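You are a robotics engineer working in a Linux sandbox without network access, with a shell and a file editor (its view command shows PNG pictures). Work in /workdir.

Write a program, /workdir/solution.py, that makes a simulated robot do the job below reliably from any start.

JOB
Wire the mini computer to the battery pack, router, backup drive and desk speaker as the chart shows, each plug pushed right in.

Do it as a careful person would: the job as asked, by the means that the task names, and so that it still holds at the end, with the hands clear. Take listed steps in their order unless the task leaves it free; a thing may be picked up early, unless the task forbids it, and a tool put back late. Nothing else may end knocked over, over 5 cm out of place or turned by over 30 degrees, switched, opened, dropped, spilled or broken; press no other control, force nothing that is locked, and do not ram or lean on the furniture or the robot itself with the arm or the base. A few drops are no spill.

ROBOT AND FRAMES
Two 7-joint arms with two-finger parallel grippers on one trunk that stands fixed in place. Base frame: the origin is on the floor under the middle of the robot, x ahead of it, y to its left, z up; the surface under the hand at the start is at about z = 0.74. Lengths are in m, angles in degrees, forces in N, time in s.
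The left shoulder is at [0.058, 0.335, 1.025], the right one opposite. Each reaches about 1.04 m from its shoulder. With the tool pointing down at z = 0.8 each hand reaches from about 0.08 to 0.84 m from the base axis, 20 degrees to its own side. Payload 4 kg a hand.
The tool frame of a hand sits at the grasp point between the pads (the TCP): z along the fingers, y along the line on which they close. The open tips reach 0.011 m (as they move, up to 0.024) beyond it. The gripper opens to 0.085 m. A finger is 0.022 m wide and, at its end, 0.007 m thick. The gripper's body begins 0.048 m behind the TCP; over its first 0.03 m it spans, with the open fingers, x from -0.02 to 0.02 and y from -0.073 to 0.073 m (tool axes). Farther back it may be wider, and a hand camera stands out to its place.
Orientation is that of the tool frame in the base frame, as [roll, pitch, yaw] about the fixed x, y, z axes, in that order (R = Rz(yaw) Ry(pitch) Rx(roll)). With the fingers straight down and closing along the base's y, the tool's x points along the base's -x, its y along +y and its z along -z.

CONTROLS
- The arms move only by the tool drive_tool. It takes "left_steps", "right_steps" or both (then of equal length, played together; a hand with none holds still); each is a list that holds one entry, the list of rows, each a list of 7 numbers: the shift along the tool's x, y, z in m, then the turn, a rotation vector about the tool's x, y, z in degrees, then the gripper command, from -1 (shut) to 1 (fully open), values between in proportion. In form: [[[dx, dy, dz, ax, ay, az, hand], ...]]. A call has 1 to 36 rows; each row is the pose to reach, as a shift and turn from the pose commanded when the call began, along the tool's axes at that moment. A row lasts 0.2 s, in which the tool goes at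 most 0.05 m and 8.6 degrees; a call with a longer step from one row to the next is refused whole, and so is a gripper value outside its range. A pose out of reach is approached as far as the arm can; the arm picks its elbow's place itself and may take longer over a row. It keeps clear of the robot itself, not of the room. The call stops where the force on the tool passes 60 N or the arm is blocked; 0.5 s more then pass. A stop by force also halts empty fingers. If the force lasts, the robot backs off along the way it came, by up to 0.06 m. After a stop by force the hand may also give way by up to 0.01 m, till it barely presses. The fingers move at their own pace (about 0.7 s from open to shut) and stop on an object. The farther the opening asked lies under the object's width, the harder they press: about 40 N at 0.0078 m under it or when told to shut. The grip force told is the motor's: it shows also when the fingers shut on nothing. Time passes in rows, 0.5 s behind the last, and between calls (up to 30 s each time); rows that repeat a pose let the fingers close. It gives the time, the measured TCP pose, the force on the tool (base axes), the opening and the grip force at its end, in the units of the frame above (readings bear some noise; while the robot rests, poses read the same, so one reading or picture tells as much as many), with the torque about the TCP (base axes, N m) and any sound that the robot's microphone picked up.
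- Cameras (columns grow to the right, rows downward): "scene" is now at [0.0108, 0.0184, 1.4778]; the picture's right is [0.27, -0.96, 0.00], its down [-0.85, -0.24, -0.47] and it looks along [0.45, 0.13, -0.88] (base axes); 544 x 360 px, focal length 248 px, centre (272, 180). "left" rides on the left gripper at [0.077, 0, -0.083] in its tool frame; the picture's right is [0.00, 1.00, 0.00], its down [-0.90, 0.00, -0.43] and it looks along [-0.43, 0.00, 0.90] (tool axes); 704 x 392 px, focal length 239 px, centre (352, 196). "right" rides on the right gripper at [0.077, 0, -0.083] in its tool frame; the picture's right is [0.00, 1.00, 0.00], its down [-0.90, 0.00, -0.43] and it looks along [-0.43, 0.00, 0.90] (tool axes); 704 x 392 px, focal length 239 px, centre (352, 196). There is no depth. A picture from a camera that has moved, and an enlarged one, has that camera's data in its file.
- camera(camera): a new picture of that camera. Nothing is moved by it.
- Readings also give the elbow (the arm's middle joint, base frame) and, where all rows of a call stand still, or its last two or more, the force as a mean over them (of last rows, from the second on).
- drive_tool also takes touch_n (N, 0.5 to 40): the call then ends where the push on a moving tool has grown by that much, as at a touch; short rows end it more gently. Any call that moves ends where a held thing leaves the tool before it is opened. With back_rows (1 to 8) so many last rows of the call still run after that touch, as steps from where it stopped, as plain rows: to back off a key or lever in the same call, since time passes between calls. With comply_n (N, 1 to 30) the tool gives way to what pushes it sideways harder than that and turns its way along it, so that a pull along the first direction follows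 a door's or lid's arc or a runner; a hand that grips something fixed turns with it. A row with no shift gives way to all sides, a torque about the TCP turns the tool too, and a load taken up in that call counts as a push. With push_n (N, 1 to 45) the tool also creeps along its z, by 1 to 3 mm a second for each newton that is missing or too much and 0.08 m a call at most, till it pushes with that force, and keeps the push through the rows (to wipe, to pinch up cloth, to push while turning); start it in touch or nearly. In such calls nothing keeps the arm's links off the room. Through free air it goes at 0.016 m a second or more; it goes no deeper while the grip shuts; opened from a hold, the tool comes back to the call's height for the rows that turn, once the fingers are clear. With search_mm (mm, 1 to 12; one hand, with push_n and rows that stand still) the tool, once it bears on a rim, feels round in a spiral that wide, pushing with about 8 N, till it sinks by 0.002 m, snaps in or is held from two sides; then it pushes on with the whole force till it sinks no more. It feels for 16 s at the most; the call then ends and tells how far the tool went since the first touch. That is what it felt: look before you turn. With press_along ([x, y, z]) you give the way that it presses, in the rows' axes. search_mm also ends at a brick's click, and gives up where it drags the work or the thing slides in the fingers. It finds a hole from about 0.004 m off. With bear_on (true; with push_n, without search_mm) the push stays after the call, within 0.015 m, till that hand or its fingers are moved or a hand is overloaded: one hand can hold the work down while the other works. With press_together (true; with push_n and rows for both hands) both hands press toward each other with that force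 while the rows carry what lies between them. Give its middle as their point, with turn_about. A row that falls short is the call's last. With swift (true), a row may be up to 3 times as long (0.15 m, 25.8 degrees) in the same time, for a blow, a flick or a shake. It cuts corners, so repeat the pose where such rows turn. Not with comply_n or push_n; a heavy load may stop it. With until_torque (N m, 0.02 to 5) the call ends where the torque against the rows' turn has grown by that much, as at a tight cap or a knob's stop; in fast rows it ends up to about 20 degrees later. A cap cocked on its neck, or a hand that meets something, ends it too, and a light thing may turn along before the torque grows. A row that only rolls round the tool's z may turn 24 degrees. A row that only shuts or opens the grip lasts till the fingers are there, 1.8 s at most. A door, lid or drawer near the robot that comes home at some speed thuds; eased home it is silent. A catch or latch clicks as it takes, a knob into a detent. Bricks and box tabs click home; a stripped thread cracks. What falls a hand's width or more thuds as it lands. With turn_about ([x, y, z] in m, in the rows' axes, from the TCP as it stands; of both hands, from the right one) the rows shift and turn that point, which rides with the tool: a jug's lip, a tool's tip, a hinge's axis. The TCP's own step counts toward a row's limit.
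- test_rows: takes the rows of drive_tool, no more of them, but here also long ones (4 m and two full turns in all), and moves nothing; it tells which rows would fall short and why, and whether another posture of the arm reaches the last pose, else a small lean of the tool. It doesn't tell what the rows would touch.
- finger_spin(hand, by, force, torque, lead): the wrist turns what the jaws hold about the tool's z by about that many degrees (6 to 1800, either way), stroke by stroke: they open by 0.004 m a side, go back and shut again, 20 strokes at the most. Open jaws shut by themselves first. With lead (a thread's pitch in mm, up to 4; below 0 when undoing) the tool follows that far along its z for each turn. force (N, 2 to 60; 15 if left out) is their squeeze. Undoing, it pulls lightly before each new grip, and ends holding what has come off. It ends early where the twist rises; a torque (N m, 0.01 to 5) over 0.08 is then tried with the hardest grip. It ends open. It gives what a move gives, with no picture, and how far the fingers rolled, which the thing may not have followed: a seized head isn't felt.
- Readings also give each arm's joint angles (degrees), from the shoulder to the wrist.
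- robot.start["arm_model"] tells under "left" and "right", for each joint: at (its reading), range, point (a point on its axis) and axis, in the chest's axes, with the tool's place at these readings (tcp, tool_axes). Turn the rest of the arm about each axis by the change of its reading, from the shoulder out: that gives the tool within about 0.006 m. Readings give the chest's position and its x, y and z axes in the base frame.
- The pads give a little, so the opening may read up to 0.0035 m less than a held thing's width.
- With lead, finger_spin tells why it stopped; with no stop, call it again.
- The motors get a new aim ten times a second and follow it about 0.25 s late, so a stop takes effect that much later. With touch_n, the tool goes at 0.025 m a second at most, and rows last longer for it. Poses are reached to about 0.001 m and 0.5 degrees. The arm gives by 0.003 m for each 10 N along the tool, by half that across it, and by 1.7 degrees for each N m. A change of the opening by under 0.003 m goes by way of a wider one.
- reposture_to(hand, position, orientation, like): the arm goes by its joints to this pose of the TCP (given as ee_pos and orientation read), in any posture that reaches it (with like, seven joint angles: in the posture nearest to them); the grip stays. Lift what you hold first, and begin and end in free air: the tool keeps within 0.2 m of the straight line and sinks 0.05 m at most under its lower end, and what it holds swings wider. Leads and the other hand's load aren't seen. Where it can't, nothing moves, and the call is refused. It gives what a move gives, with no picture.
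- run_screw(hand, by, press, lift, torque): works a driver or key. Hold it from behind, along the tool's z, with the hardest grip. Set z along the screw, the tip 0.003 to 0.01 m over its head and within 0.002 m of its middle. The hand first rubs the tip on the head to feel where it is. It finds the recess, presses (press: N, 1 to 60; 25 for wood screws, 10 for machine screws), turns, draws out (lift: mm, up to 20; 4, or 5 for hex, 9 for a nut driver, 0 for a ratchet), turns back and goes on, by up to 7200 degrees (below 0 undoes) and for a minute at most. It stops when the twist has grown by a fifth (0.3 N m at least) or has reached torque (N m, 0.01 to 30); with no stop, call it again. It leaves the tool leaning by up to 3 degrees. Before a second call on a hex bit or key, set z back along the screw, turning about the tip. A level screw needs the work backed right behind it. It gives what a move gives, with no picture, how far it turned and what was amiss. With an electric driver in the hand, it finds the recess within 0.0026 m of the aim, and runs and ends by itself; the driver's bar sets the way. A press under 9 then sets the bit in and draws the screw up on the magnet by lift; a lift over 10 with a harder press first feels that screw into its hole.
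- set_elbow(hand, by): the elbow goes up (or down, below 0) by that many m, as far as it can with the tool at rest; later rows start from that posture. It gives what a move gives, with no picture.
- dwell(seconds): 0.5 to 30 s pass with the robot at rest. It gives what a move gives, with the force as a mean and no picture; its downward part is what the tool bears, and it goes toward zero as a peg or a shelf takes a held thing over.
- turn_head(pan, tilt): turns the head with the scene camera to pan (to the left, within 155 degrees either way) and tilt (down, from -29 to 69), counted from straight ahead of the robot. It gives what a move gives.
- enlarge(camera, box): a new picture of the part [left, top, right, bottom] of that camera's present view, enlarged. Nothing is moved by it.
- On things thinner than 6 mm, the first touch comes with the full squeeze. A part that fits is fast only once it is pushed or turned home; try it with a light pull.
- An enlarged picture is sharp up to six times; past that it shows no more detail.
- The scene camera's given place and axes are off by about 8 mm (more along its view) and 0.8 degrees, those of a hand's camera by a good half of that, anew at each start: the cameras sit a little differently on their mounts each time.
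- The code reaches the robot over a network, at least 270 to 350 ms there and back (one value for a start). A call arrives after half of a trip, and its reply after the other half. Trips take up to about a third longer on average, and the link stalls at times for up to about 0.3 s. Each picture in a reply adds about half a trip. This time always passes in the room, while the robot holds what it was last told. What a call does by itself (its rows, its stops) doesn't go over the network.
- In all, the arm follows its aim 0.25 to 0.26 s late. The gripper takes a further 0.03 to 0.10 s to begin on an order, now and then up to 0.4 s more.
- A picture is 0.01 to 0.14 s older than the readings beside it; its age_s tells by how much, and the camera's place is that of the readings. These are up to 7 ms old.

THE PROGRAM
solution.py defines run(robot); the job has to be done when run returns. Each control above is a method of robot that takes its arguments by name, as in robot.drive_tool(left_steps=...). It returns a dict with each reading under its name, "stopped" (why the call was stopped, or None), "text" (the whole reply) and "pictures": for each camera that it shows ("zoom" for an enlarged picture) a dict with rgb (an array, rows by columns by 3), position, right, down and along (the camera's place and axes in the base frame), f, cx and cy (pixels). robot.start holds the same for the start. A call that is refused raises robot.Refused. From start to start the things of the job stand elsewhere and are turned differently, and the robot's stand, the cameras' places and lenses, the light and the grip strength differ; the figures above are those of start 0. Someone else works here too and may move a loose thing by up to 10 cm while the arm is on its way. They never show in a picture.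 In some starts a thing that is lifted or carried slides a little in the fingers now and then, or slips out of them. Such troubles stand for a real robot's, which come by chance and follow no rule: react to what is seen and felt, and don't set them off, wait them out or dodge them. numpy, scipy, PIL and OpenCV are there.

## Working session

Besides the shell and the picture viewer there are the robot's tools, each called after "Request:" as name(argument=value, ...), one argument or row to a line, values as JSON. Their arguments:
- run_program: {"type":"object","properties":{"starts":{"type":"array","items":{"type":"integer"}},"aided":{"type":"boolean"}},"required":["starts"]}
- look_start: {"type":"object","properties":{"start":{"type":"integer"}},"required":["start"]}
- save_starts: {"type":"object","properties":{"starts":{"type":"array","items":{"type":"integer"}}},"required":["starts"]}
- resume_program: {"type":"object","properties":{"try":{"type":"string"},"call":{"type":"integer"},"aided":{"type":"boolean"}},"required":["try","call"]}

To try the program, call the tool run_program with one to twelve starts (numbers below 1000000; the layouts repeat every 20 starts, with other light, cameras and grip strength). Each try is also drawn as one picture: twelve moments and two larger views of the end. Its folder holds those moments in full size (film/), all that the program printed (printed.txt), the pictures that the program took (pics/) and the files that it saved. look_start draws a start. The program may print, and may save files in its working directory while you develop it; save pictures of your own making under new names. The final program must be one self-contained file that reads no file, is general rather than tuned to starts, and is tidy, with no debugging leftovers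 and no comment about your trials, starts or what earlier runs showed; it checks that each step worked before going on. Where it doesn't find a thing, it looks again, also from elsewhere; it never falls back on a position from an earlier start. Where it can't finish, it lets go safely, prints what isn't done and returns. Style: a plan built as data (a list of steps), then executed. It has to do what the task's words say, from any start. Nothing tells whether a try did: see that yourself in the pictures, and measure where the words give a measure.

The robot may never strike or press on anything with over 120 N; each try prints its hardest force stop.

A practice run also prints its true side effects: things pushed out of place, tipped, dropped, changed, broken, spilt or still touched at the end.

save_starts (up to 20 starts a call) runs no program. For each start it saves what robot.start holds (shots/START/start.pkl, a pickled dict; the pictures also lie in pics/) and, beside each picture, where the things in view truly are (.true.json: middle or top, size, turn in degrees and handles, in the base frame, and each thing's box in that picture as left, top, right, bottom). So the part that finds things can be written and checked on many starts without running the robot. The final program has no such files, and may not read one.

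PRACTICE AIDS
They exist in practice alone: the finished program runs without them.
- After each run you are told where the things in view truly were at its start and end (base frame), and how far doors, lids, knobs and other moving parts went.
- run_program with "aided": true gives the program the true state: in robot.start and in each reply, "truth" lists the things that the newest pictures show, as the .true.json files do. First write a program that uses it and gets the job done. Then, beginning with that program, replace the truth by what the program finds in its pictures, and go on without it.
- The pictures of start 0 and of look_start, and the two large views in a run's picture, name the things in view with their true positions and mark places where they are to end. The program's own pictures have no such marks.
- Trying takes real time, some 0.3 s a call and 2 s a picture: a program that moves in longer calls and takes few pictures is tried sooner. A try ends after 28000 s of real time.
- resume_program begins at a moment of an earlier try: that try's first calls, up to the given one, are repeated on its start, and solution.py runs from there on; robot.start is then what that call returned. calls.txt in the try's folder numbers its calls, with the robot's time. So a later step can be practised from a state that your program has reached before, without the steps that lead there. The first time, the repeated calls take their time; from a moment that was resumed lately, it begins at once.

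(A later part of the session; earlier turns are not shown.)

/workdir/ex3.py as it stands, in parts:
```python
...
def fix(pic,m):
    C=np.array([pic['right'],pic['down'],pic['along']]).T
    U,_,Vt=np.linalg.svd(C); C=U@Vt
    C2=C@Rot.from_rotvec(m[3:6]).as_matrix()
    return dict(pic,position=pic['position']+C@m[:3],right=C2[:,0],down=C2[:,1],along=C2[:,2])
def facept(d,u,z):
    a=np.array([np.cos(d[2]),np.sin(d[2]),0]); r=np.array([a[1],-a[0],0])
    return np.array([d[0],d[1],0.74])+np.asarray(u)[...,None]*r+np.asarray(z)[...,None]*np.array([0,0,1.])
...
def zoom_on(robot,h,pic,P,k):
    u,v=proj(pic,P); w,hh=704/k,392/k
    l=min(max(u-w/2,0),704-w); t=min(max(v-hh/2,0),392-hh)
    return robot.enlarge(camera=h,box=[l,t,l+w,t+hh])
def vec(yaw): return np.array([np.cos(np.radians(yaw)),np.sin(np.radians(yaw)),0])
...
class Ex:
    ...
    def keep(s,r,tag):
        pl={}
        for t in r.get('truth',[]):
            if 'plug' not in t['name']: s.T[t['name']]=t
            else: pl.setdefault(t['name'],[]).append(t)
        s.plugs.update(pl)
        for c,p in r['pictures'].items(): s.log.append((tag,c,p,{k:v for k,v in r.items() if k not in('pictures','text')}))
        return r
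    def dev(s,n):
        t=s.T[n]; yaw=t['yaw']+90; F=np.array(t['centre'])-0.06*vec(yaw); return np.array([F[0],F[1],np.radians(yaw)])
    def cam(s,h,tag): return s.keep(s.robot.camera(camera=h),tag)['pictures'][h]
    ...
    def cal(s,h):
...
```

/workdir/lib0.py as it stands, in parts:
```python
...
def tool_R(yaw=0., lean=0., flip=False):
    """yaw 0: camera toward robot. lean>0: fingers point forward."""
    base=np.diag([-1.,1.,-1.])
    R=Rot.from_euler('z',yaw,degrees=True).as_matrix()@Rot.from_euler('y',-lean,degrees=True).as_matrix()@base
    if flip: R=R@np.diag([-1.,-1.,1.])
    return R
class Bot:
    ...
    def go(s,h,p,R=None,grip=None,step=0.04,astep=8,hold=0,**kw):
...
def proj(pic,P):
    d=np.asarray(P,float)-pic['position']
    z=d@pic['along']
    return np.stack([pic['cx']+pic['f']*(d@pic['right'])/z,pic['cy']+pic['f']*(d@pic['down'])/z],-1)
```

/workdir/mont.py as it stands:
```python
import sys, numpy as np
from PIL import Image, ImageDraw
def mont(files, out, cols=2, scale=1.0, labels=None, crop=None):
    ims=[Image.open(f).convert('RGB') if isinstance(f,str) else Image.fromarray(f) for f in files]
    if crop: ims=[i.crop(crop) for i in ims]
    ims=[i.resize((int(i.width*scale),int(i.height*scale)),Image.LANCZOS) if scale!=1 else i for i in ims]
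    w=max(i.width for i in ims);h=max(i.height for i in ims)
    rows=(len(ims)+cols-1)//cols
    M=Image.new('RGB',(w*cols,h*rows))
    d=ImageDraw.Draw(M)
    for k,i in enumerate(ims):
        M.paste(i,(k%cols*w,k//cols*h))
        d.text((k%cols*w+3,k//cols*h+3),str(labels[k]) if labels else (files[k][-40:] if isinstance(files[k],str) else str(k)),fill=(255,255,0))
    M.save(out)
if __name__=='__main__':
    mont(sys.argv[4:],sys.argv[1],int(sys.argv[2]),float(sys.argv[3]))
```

```bash
cd /workdir; head -60 runs/004_start1/printed.txt | cut -c1-330 | grep -v -e 'push1[0-5] t 1[5]' -e 'push[2-9] t 1[4-5]'; python3 - <<'E'
import pickle
from mont import mont
T,log,m=pickle.load(open('runs/004_start1/data.pkl','rb'))
L=[(tag,p['rgb']) for tag,c,p,r in log if c=='zoom' and tag not in('above','lifted','mid') or tag=='survey']
L=L[3:]
mont([l[1] for l in L],'v/a.png',3,0.9,[l[0] for l in L])
E
```

```text
right 20 rms 0.10 [-4.55  0.85 -9.98] [-0.28 -0.13 -0.43] dev [580.48 -29.67] 0.3654651033569639 truth [581. -29.] 0.0
left 20 rms 0.07 [-1.06 -4.35  5.05] [-0.39  0.02  0.25] dev [579.98 -29.65] -0.04454726084609797 truth [581. -29.] 0.0
{'name': 'network plug', 'centre': [0.456, 0.042, 0.746], 'size': [0.015, 0.013, 0.051], 'yaw': -93.0, 'tilt': 90, 'foot_top_z': [0.74, 0.753]}
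above t 36.9 p [446.6  41.2 815.1] err [ 0.   -1.29 -1.12] [ 0.09 -0.1   0.03] F [0.6, -0.2, 0.5] w 0.0317 0.0 []
near t 39.5 p [445.9  42.2 769.1] err [-0.7  -0.29 -2.12] [ 0.09 -0.1   0.03] F [0.5, -0.2, 0.1] w 0.0317 0.0 []
touch t 43.1 p [446.4  42.  765.5] err [0. 0. 0.] [0. 0. 0.] F [-0.1, -0.7, 0.5] w 0.0317 0.0 ["stopped in row 14 (left hand): the force on the tool changed by as much as was asked; the commanded pose now lies on the row's line, as far along as the tool got"]
up t 44.6 p [446.2  42.  766.9] err [-0.2  0.   0.4] [ 0.09 -0.1   0.03] F [0.4, 0.1, 0.4] w 0.0317 0.0 []
shut t 46.6 p [446.2  41.9 766.9] err [-0.2 -0.1  0.4] [ 0.09 -0.1   0.03] F [0.3, -0.3, -0.1] w 0.0146 35.5 []
rel [-2.96  0.57 22.43] [-0.95 -0.    0.31]
lift t 49.2 p [446.3  43.3 807.3] err [-0.1  1.3  0.8] [-0.01 -0.1   0.  ] F [-0.2, 0.4, -0.2] w 0.0146 35.9 []
[{'name': 'network plug', 'centre': [0.46, 0.121, 0.746], 'size': [0.015, 0.013, 0.051], 'yaw': -93.0, 'tilt': 90, 'foot_top_z': [0.74, 0.753]}, {'name': 'network plug', 'centre': [0.456, 0.043, 0.787], 'size': [0.015, 0.013, 0.051], 'yaw': -93.0, 'tilt': 90, 'foot_top_z': [0.78, 0.793]}]
before t 54.9 p [524.9   9.7 800.9] err [ 0.7  -0.26  0.3 ] [-0.19  0.3  -0.23] F [-1.1, 0.8, -0.5] w 0.0146 35.7 []
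gap2 t 66.4 p [542.3  10.5 800.4] err [0.6  0.18 0.1 ] [ 0.29 -0.   -0.17] F [-0.1, 0.4, 0.3] w 0.0146 35.8 []
push0 t 67.8 p [543.2  10.7 800.2] err [-0.    0.38 -0.1 ] [ 0.29 -0.   -0.17] F [0.0, 0.0, -0.3] w 0.0146 35.9 []
push1 t 69.2 p [544.   10.7 800. ] err [-0.7   0.38 -0.3 ] [ 0.29 -0.   -0.17] F [-0.4, 0.3, 1.0] w 0.0146 35.4 []
push2 t 70.7 p [546.4  11.2 800.1] err [ 0.2   0.88 -0.2 ] [-0.19  0.1  -0.23] F [0.0, -0.1, -1.3] w 0.0146 35.7 []
push3 t 72.1 p [547.3  10.7 800.1] err [-0.4   0.39 -0.2 ] [-0.19  0.1  -0.23] F [-0.6, 0.0, -0.2] w 0.0146 35.7 []
push4 t 74.0 p [548.7  10.5 800.2] err [-0.5   0.19 -0.1 ] [-0.09  0.1  -0.2 ] F [-1.5, 0.1, 0.9] w 0.0146 36.0 []
push5 t 75.5 p [549.7  10.6 800.2] err [-1.    0.29 -0.1 ] [-0.09  0.2  -0.2 ] F [-3.0, 0.7, -0.4] w 0.0146 35.7 []
push6 t 76.9 p [550.2  10.6 800.2] err [-2.    0.29 -0.1 ] [-0.09  0.2  -0.2 ] F [-4.4, 1.1, 0.4] w 0.0146 35.8 []
push7 t 78.3 p [552.2  10.7 800.3] err [-1.5   0.39 -0.  ] [-0.09  0.2  -0.2 ] F [-3.0, 0.5, 0.1] w 0.0146 36.5 []
push8 t 79.8 p [552.8  10.6 800.5] err [-2.4   0.29  0.2 ] [-0.09  0.3  -0.2 ] F [-3.6, 0.1, 0.6] w 0.0146 35.6 []
push9 t 81.2 p [553.6  10.6 800.3] err [-3.1   0.29 -0.  ] [ 0.    0.4  -0.17] F [-6.7, 0.8, 1.1] w 0.0146 35.3 []
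push10 t 82.7 p [553.9  10.6 800.3] err [-4.3   0.29 -0.  ] [ 0.    0.3  -0.17] F [-7.1, 2.0, 3.1] w 0.0146 35.7 []
push11 t 84.1 p [554.9  10.3 800.4] err [-4.8 -0.   0.1] [ 0.1   0.5  -0.14] F [-12.1, 2.8, 4.8] w 0.0146 35.7 []
push12 t 85.5 p [555.   10.4 800.5] err [-6.2  0.1  0.2] [ 0.    0.6  -0.27] F [-11.7, 2.0, 2.0] w 0.0146 36.1 []
push13 t 86.9 p [558.7  10.5 800.4] err [-4.   0.2  0.1] [ 0.1   0.4  -0.14] F [-9.7, 2.8, 3.4] w 0.0146 35.7 ['heard: snap']
push14 t 88.4 p [559.4  10.4 800.6] err [-4.8  0.1  0.3] [ 0.1   0.4  -0.14] F [-10.4, 2.6, 4.0] w 0.0146 36.1 []
push15 t 89.8 p [559.5  10.4 800.6] err [-6.2  0.1  0.3] [ 0.1   0.5  -0.14] F [-12.0, 3.4, 4.7] w 0.0146 36.0 []
[{'name': 'network plug', 'centre': [0.463, 0.124, 0.746], 'size': [0.015, 0.013, 0.051], 'yaw': -77.0, 'tilt': 90, 'foot_top_z': [0.74, 0.753]}, {'name': 'network plug', 'centre': [0.569, 0.01, 0.78], 'size': [0.015, 0.013, 0.051], 'yaw': -90.0, 'tilt': 90, 'foot_top_z': [0.773, 0.787]}, {'name': 'mini computer', 'centre': [0.6
relax t 92.2 p [559.5  10.5 800.5] err [ 0.   0.1 -0.1] [-0.09  0.2  -0.1 ] F [-3.0, -0.4, -0.1] w 0.0146 35.8 []
open t 94.2 p [560.4  10.3 800.3] err [ 0.9 -0.1 -0.3] [-0.09  0.2  -0.1 ] F [-0.2, -0.2, -0.2] w 0.0299 0.0 []
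[{'name': 'network plug', 'centre': [0.463, 0.124, 0.746], 'size': [0.015, 0.013, 0.051], 'yaw': -77.0, 'tilt': 90, 'foot_top_z': [0.74, 0.753]}, {'name': 'network plug', 'centre': [0.569, 0.01, 0.78], 'size': [0.015, 0.013, 0.051], 'yaw': -90.0, 'tilt': 90, 'foot_top_z': [0.773, 0.787]}]
{'name': 'power plug', 'centre': [0.485, 0.213, 0.746], 'size': [0.012, 0.012, 0.048], 'yaw': -100.0, 'tilt': 90, 'foot_top_z': [0.74, 0.752]}
above t 106.5 p [475.6 212.2 815.5] err [-0.13 -2.44 -0.72] [ 0.  -0.   0.2] F [-0.5, -0.1, -0.3] w 0.0319 0.0 []
near t 109.1 p [476.4 212.4 769.9] err [ 0.67 -2.24 -1.32] [-0.02 -0.1   0.2 ] F [-0.8, -0.2, -0.5] w 0.0319 0.2 []
touch t 112.5 p [475.6 214.2 765.6] err [0. 0. 0.] [0. 0. 0.] F [-0.6, 0.0, 1.0] w 0.0319 0.0 ["stopped in row 13 (left hand): the force on the tool changed by as much as was asked; the commanded pose now lies on the row's line, as far along as the tool got"]
up t 114.0 p [475.8 214.4 766.5] err [ 0.2  0.2 -0.1] [-0.02  0.41 -0.23] F [0.4, 0.8, -0.7] w 0.0319 0.1 []
shut t 116.0 p [475.7 214.5 766.5] err [ 0.1  0.3 -0.1] [-0.02  0.41 -0.23] F [0.1, -0.5, 0.9] w 0.0121 36.0 []
rel [-2.78  0.21 22.39] [-0.95  0.    0.3 ]
lift t 118.6 p [475.4 213.6 806.3] err [-0.2 -0.6 -0.3] [ 0.04  0.2  -0.2 ] F [0.0, -0.8, 0.1] w 0.0121 35.6 []
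[{'name': 'power plug', 'centre': [0.498, 0.292, 0.746], 'size': [0.012, 0.012, 0.048], 'yaw': -100.0, 'tilt': 90, 'foot_top_z': [0.74, 0.752]}, {'name': 'power plug', 'centre': [0.484, 0.212, 0.786], 'size': [0.012, 0.012, 0.048], 'yaw': -100.0, 'tilt': 90, 'foot_top_z': [0.779, 0.792]}]
before t 124.7 p [527.4  50.  801.3] err [ 0.03 -0.15  0.9 ] [ 0.1   0.3  -0.43] F [0.3, 0.4, 0.3] w 0.0121 36.3 []
gap2 t 135.8 p [545.2  51.1 799.3] err [ 0.03  0.39 -1.2 ] [ 0.    0.3  -0.17] F [-0.3, 0.3, 0.0] w 0.0121 35.8 []
push0 t 137.2 p [546.5  50.5 799.6] err [-0.17 -0.2  -0.9 ] [ 0.    0.3  -0.17] F [0.3, 0.9, 0.2] w 0.0121 35.5 []
push1 t 138.7 p [548.5  50.5 800. ] err [ 0.33 -0.2  -0.5 ] [-0.09  0.3  -0.3 ] F [-1.1, -2.3, 0.9] w 0.0121 36.1 []
```

View /workdir/v/a.png

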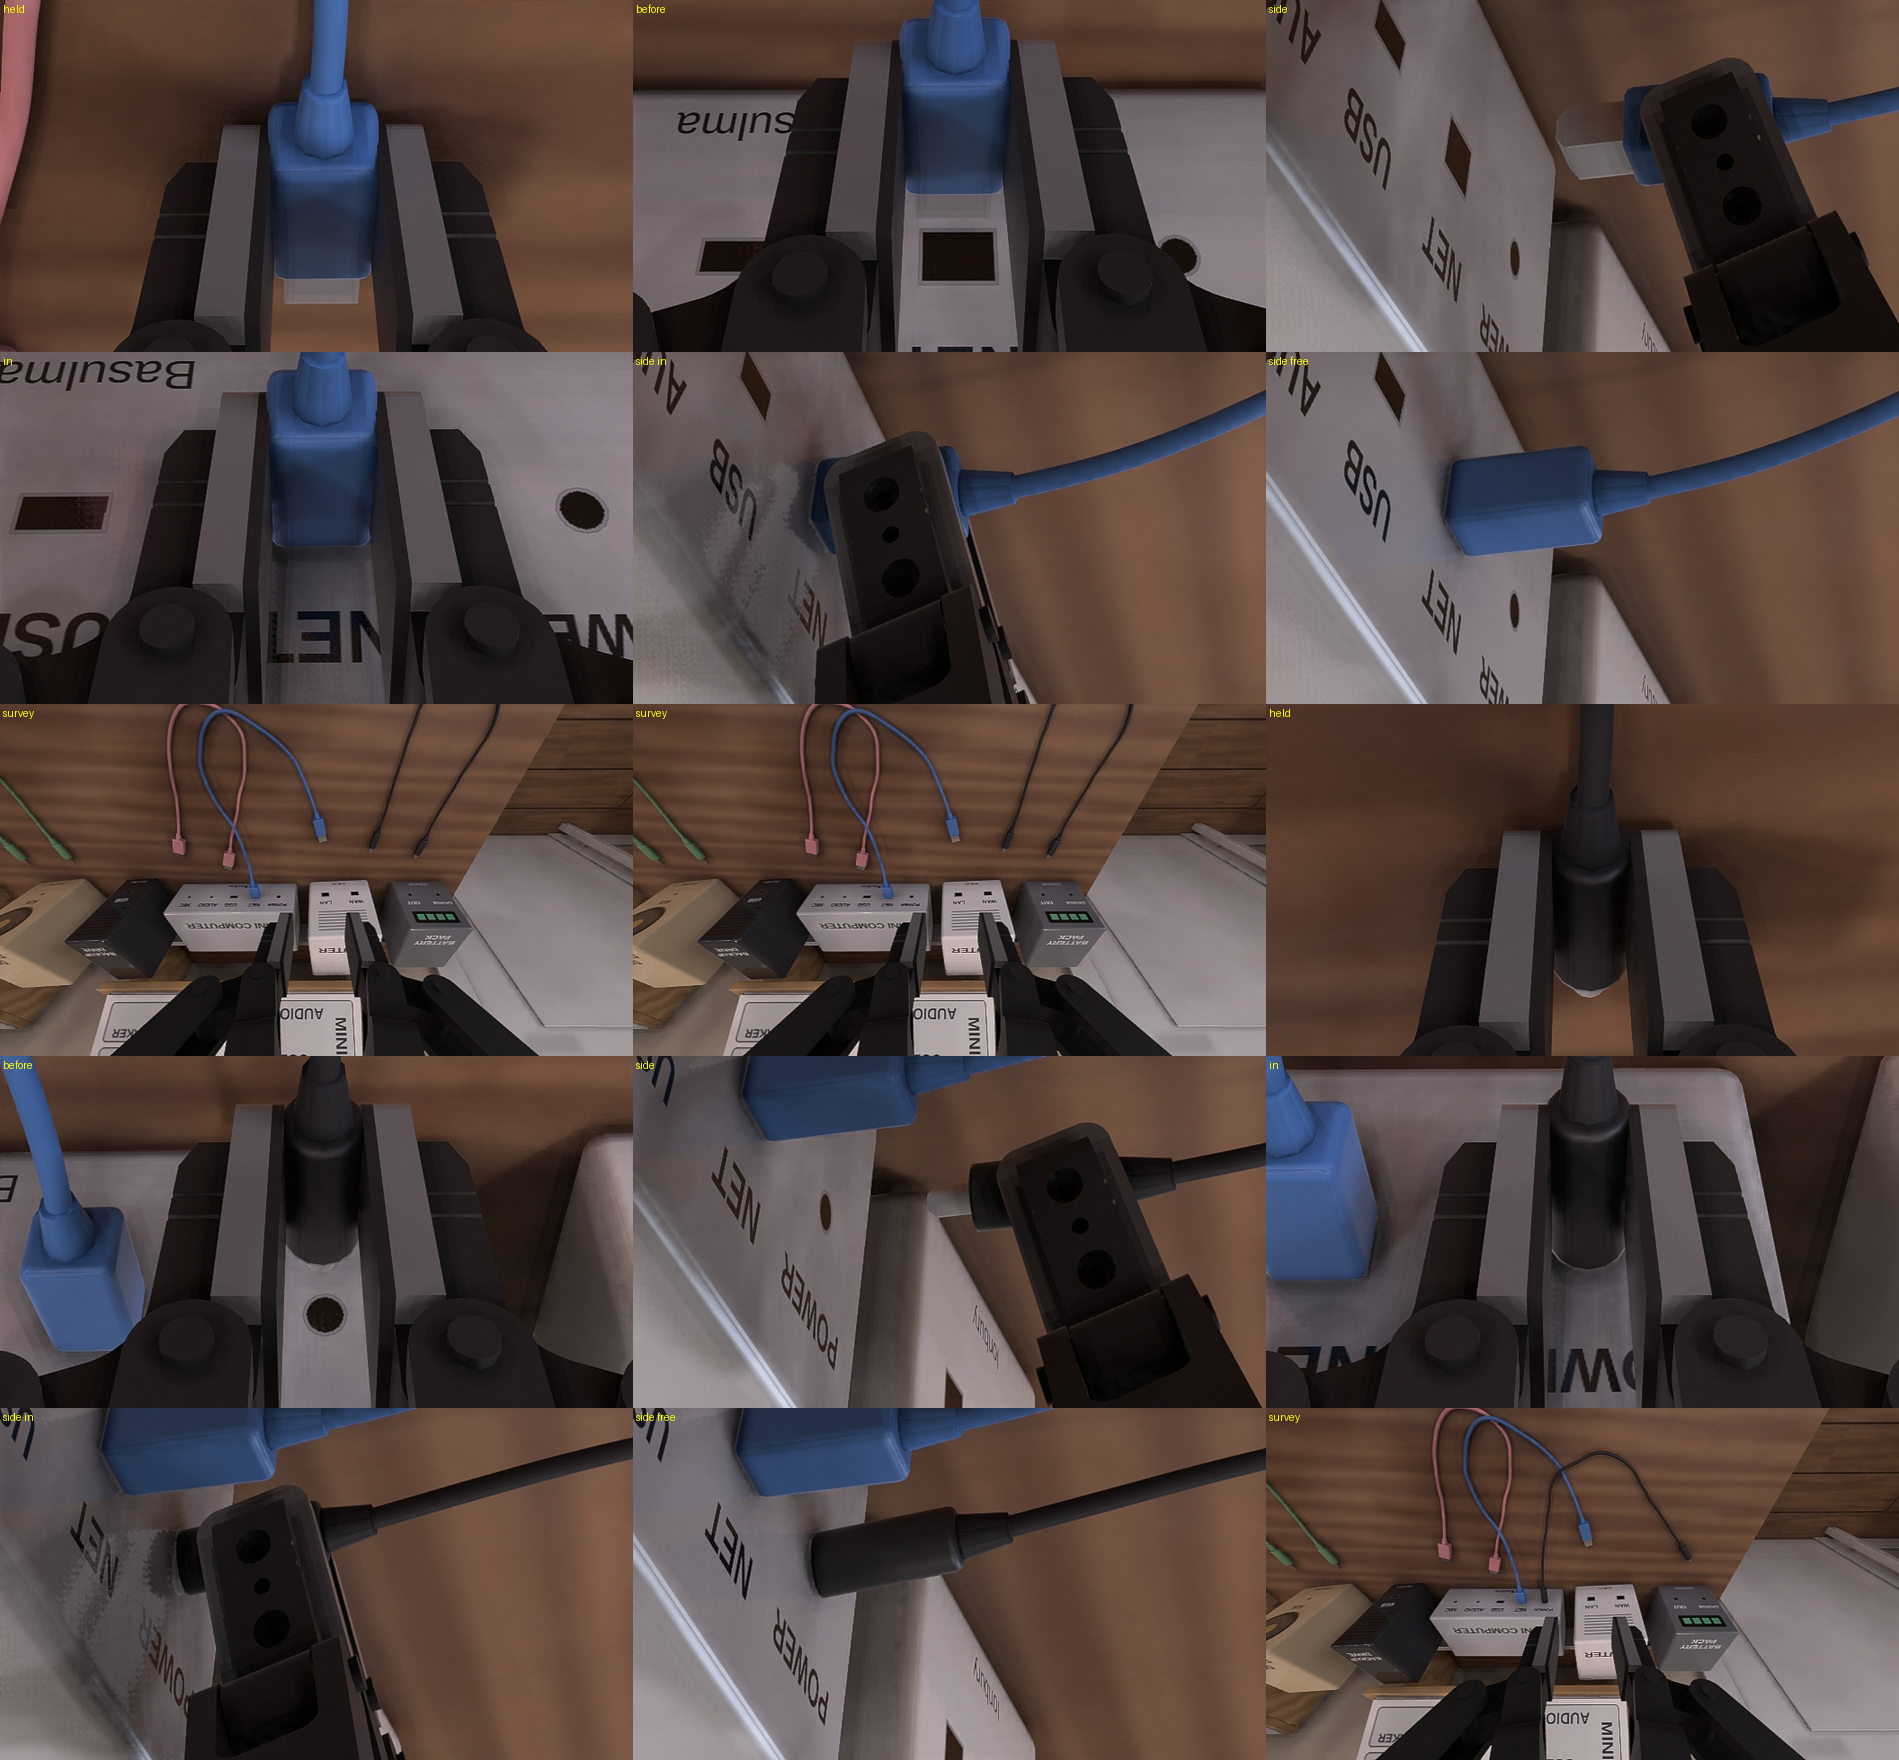

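```bash
cd /workdir
python3 - <<'E'
s=open('ex3.py').read()
s=s[:s.index('LEAN=18')]
open('exlib.py','w').write(s)
E
cat > ex4.py <<'E'
def run(robot):
    e=Ex(robot); b=e.b
    for h,sg,names,plugs in (('left',1,['battery pack','router','mini computer'],['power plug','network plug']),('right',-1,['desk speaker','backup drive'],['data plug','audio plug'])):
        e.cal(h)
        b.go(h,[0.40,sg*0.25-0.02,1.05],tool_R(0,15),hold=1); e.cam(h,'survey')
        for n in names:
            d=e.dev(n); F=facept(d,0,0.06); yaw=np.degrees(d[2])
            b.go(h,F-0.11*vec(yaw)+0.11*Z,tool_R(yaw,38),hold=2)
            p=e.cam(h,n); e.keep(zoom_on(robot,h,p,F,2.4),n); e.keep(zoom_on(robot,h,p,F-0.025*Z,4.5),n)
        b.go(h,[0.45,sg*0.2,1.0],tool_R(0,0))
        for n in plugs:
            t=e.plugs[n][0]; c=np.array(t['centre']); yaw=t['yaw']+90
            b.go(h,c+0.05*vec(yaw)+0.2*Z,tool_R(yaw,0))
            b.go(h,c+0.0*vec(yaw)+0.08*Z,tool_R(yaw,0),hold=2)
            p=e.cam(h,n); e.keep(zoom_on(robot,h,p,c,4),n)
            R=tool_R(yaw+sg*-70,10)
            b.go(h,c+0.2*Z,R)
            b.go(h,c-0.04*vec(yaw-sg*70)+0.04*Z,R,hold=2)
            p=e.cam(h,n); e.keep(zoom_on(robot,h,p,c,5),n)
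            b.go(h,c+0.2*Z,R)
        b.go(h,[0.40,sg*0.35,1.05],tool_R(0,0))
    pickle.dump((e.T,e.log,e.m,e.plugs),open('data.pkl','wb'))
E
cat lib0.py exlib.py ex4.py > solution.py
```

```text
(no output)
```

Request:
run_program(
  starts=[5],
  aided=true,
)

```text
start 5: the program ran to its end; ended at 121 s after 84 calls; force stops 2, the hardest at 65 N; side effects: none; picture: runs/005_start5/film.png
truly, at the start (base frame, m): power lead middle [0.462, 0.295, 0.742]; power plug middle [0.59, 0.271, 0.746], turned -119.0 degrees; power plug middle [0.551, 0.201, 0.746], turned -119.0 degrees; network lead middle [0.465, -0.004, 0.743]; network plug middle [0.549, 0.097, 0.746], turned -57.0 degrees; network plug middle [0.592, 0.03, 0.746], turned -57.0 degrees; data lead middle [0.451, -0.142, 0.742]; data plug middle [0.567, -0.082, 0.745], turned -81.0 degrees; data plug middle [0.58, -0.161, 0.745], turned -81.0 degrees; audio lead middle [0.402, -0.265, 0.742]; audio plug middle [0.525, -0.217, 0.745], turned -86.0 degrees; audio plug middle [0.53, -0.296, 0.745], turned -86.0 degrees; router middle [0.739, 0.193, 0.805], turned -92.0 degrees; battery pack middle [0.72, 0.324, 0.797], turned -83.0 degrees; mini computer middle [0.739, -0.01, 0.779], turned -90.0 degrees; wiring chart middle [0.882, -0.023, 1.033], turned -89.0 degrees
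truly, at the end (base frame, m): power lead middle [0.457, 0.292, 0.742]; power plug middle [0.554, 0.235, 0.746], turned -145.0 degrees; power plug middle [0.548, 0.195, 0.746], turned -123.0 degrees; network lead middle [0.465, -0.004, 0.743]; network plug middle [0.549, 0.097, 0.746], turned -57.0 degrees; network plug middle [0.592, 0.03, 0.746], turned -57.0 degrees; data lead middle [0.451, -0.142, 0.742]; data plug middle [0.567, -0.082, 0.745], turned -81.0 degrees; data plug middle [0.58, -0.161, 0.745], turned -81.0 degrees; audio lead middle [0.402, -0.265, 0.742]; audio plug middle [0.525, -0.217, 0.745], turned -86.0 degrees; audio plug middle [0.53, -0.296, 0.745], turned -86.0 degrees; note pack middle [0.542, -0.55, 0.785], turned -90.0 degrees; battery pack middle [0.721, 0.323, 0.797], turned -81.0 degrees; felt wiper middle [0.452, -0.6, 0.765], turned -90.0 degrees; desk speaker middle [0.724, -0.346, 0.815], turned -90.0 degrees
left 20 rms 0.04 [-1.42 -2.7  -7.88] [-0.21  0.2  -0.12] dev [679.79 -11.47] 0.2565985049131646 truth [679. -10.] 0.0
right 18 rms 0.06 [0.36 1.64 6.2 ] [ 0.04  0.11 -0.17] dev [680.19 -11.1 ] 0.495531850676377 truth [679. -10.] 0.0
```

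```bash
cd /workdir; cat > m1.py <<'E'
exec(open('lib0.py').read()+open('exlib.py').read())
from PIL import ImageDraw
T,log,M,plugs=pickle.load(open('runs/005_start5/data.pkl','rb'))
hand=None; ims=[]; P=[]
for tag,c,p,r in log:
    if c!='zoom': hand=c; continue
    p=fix(p,M[hand])
    if tag in T and p['f']<700:
        t=T[tag]; yaw=t['yaw']+90; F=np.array(t['centre'])-0.06*vec(yaw); d=np.array([F[0],F[1],np.radians(yaw)])
        W=t['size'][0]/2+0.004; res=0.00025
        u,v=np.meshgrid(np.arange(-W,W,res),np.arange(0.155 if 'comp' not in tag else 0.085,-0.005,-res))
        uv=proj(p,facept(d,u,v)).astype(np.float32)
        im=cv2.remap(p['rgb'],uv[...,0]-.5,uv[...,1]-.5,cv2.INTER_CUBIC)
        im=(255*(im/255.)**0.7).astype(np.uint8)
        I=Image.fromarray(im); D=ImageDraw.Draw(I)
        for z in range(0,151,10):
            y=(v[0,0]-z/1000)/res; D.line([0,y,8,y],fill='yellow'); D.text((10,y-5),str(z),fill='yellow')
        for x in range(-100,101,10):
            X=(x/1000+W)/res; D.line([X,I.height-8,X,I.height],fill='yellow'); D.text((X+2,I.height-14),str(x),fill='yellow')
        ims.append(np.array(I))
    if 'plug' in tag: P.append(p['rgb'])
top=np.hstack([ims[0],ims[1],ims[3],ims[4]]); bot=np.zeros((ims[2].shape[0],top.shape[1],3),np.uint8); bot[:,:ims[2].shape[1]]=ims[2]
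Image.fromarray(np.vstack([top,bot])).save('v/a.png')
from mont import mont
mont(P,'v/b.png',4,1,crop=(130,30,580,370))
E
python3 m1.py; head -3 runs/005_start5/printed.txt
```

```text
left 20 rms 0.04 [-1.42 -2.7  -7.88] [-0.21  0.2  -0.12] dev [679.79 -11.47] 0.2565985049131646 truth [679. -10.] 0.0
right 18 rms 0.06 [0.36 1.64 6.2 ] [ 0.04  0.11 -0.17] dev [680.19 -11.1 ] 0.495531850676377 truth [679. -10.] 0.0
```

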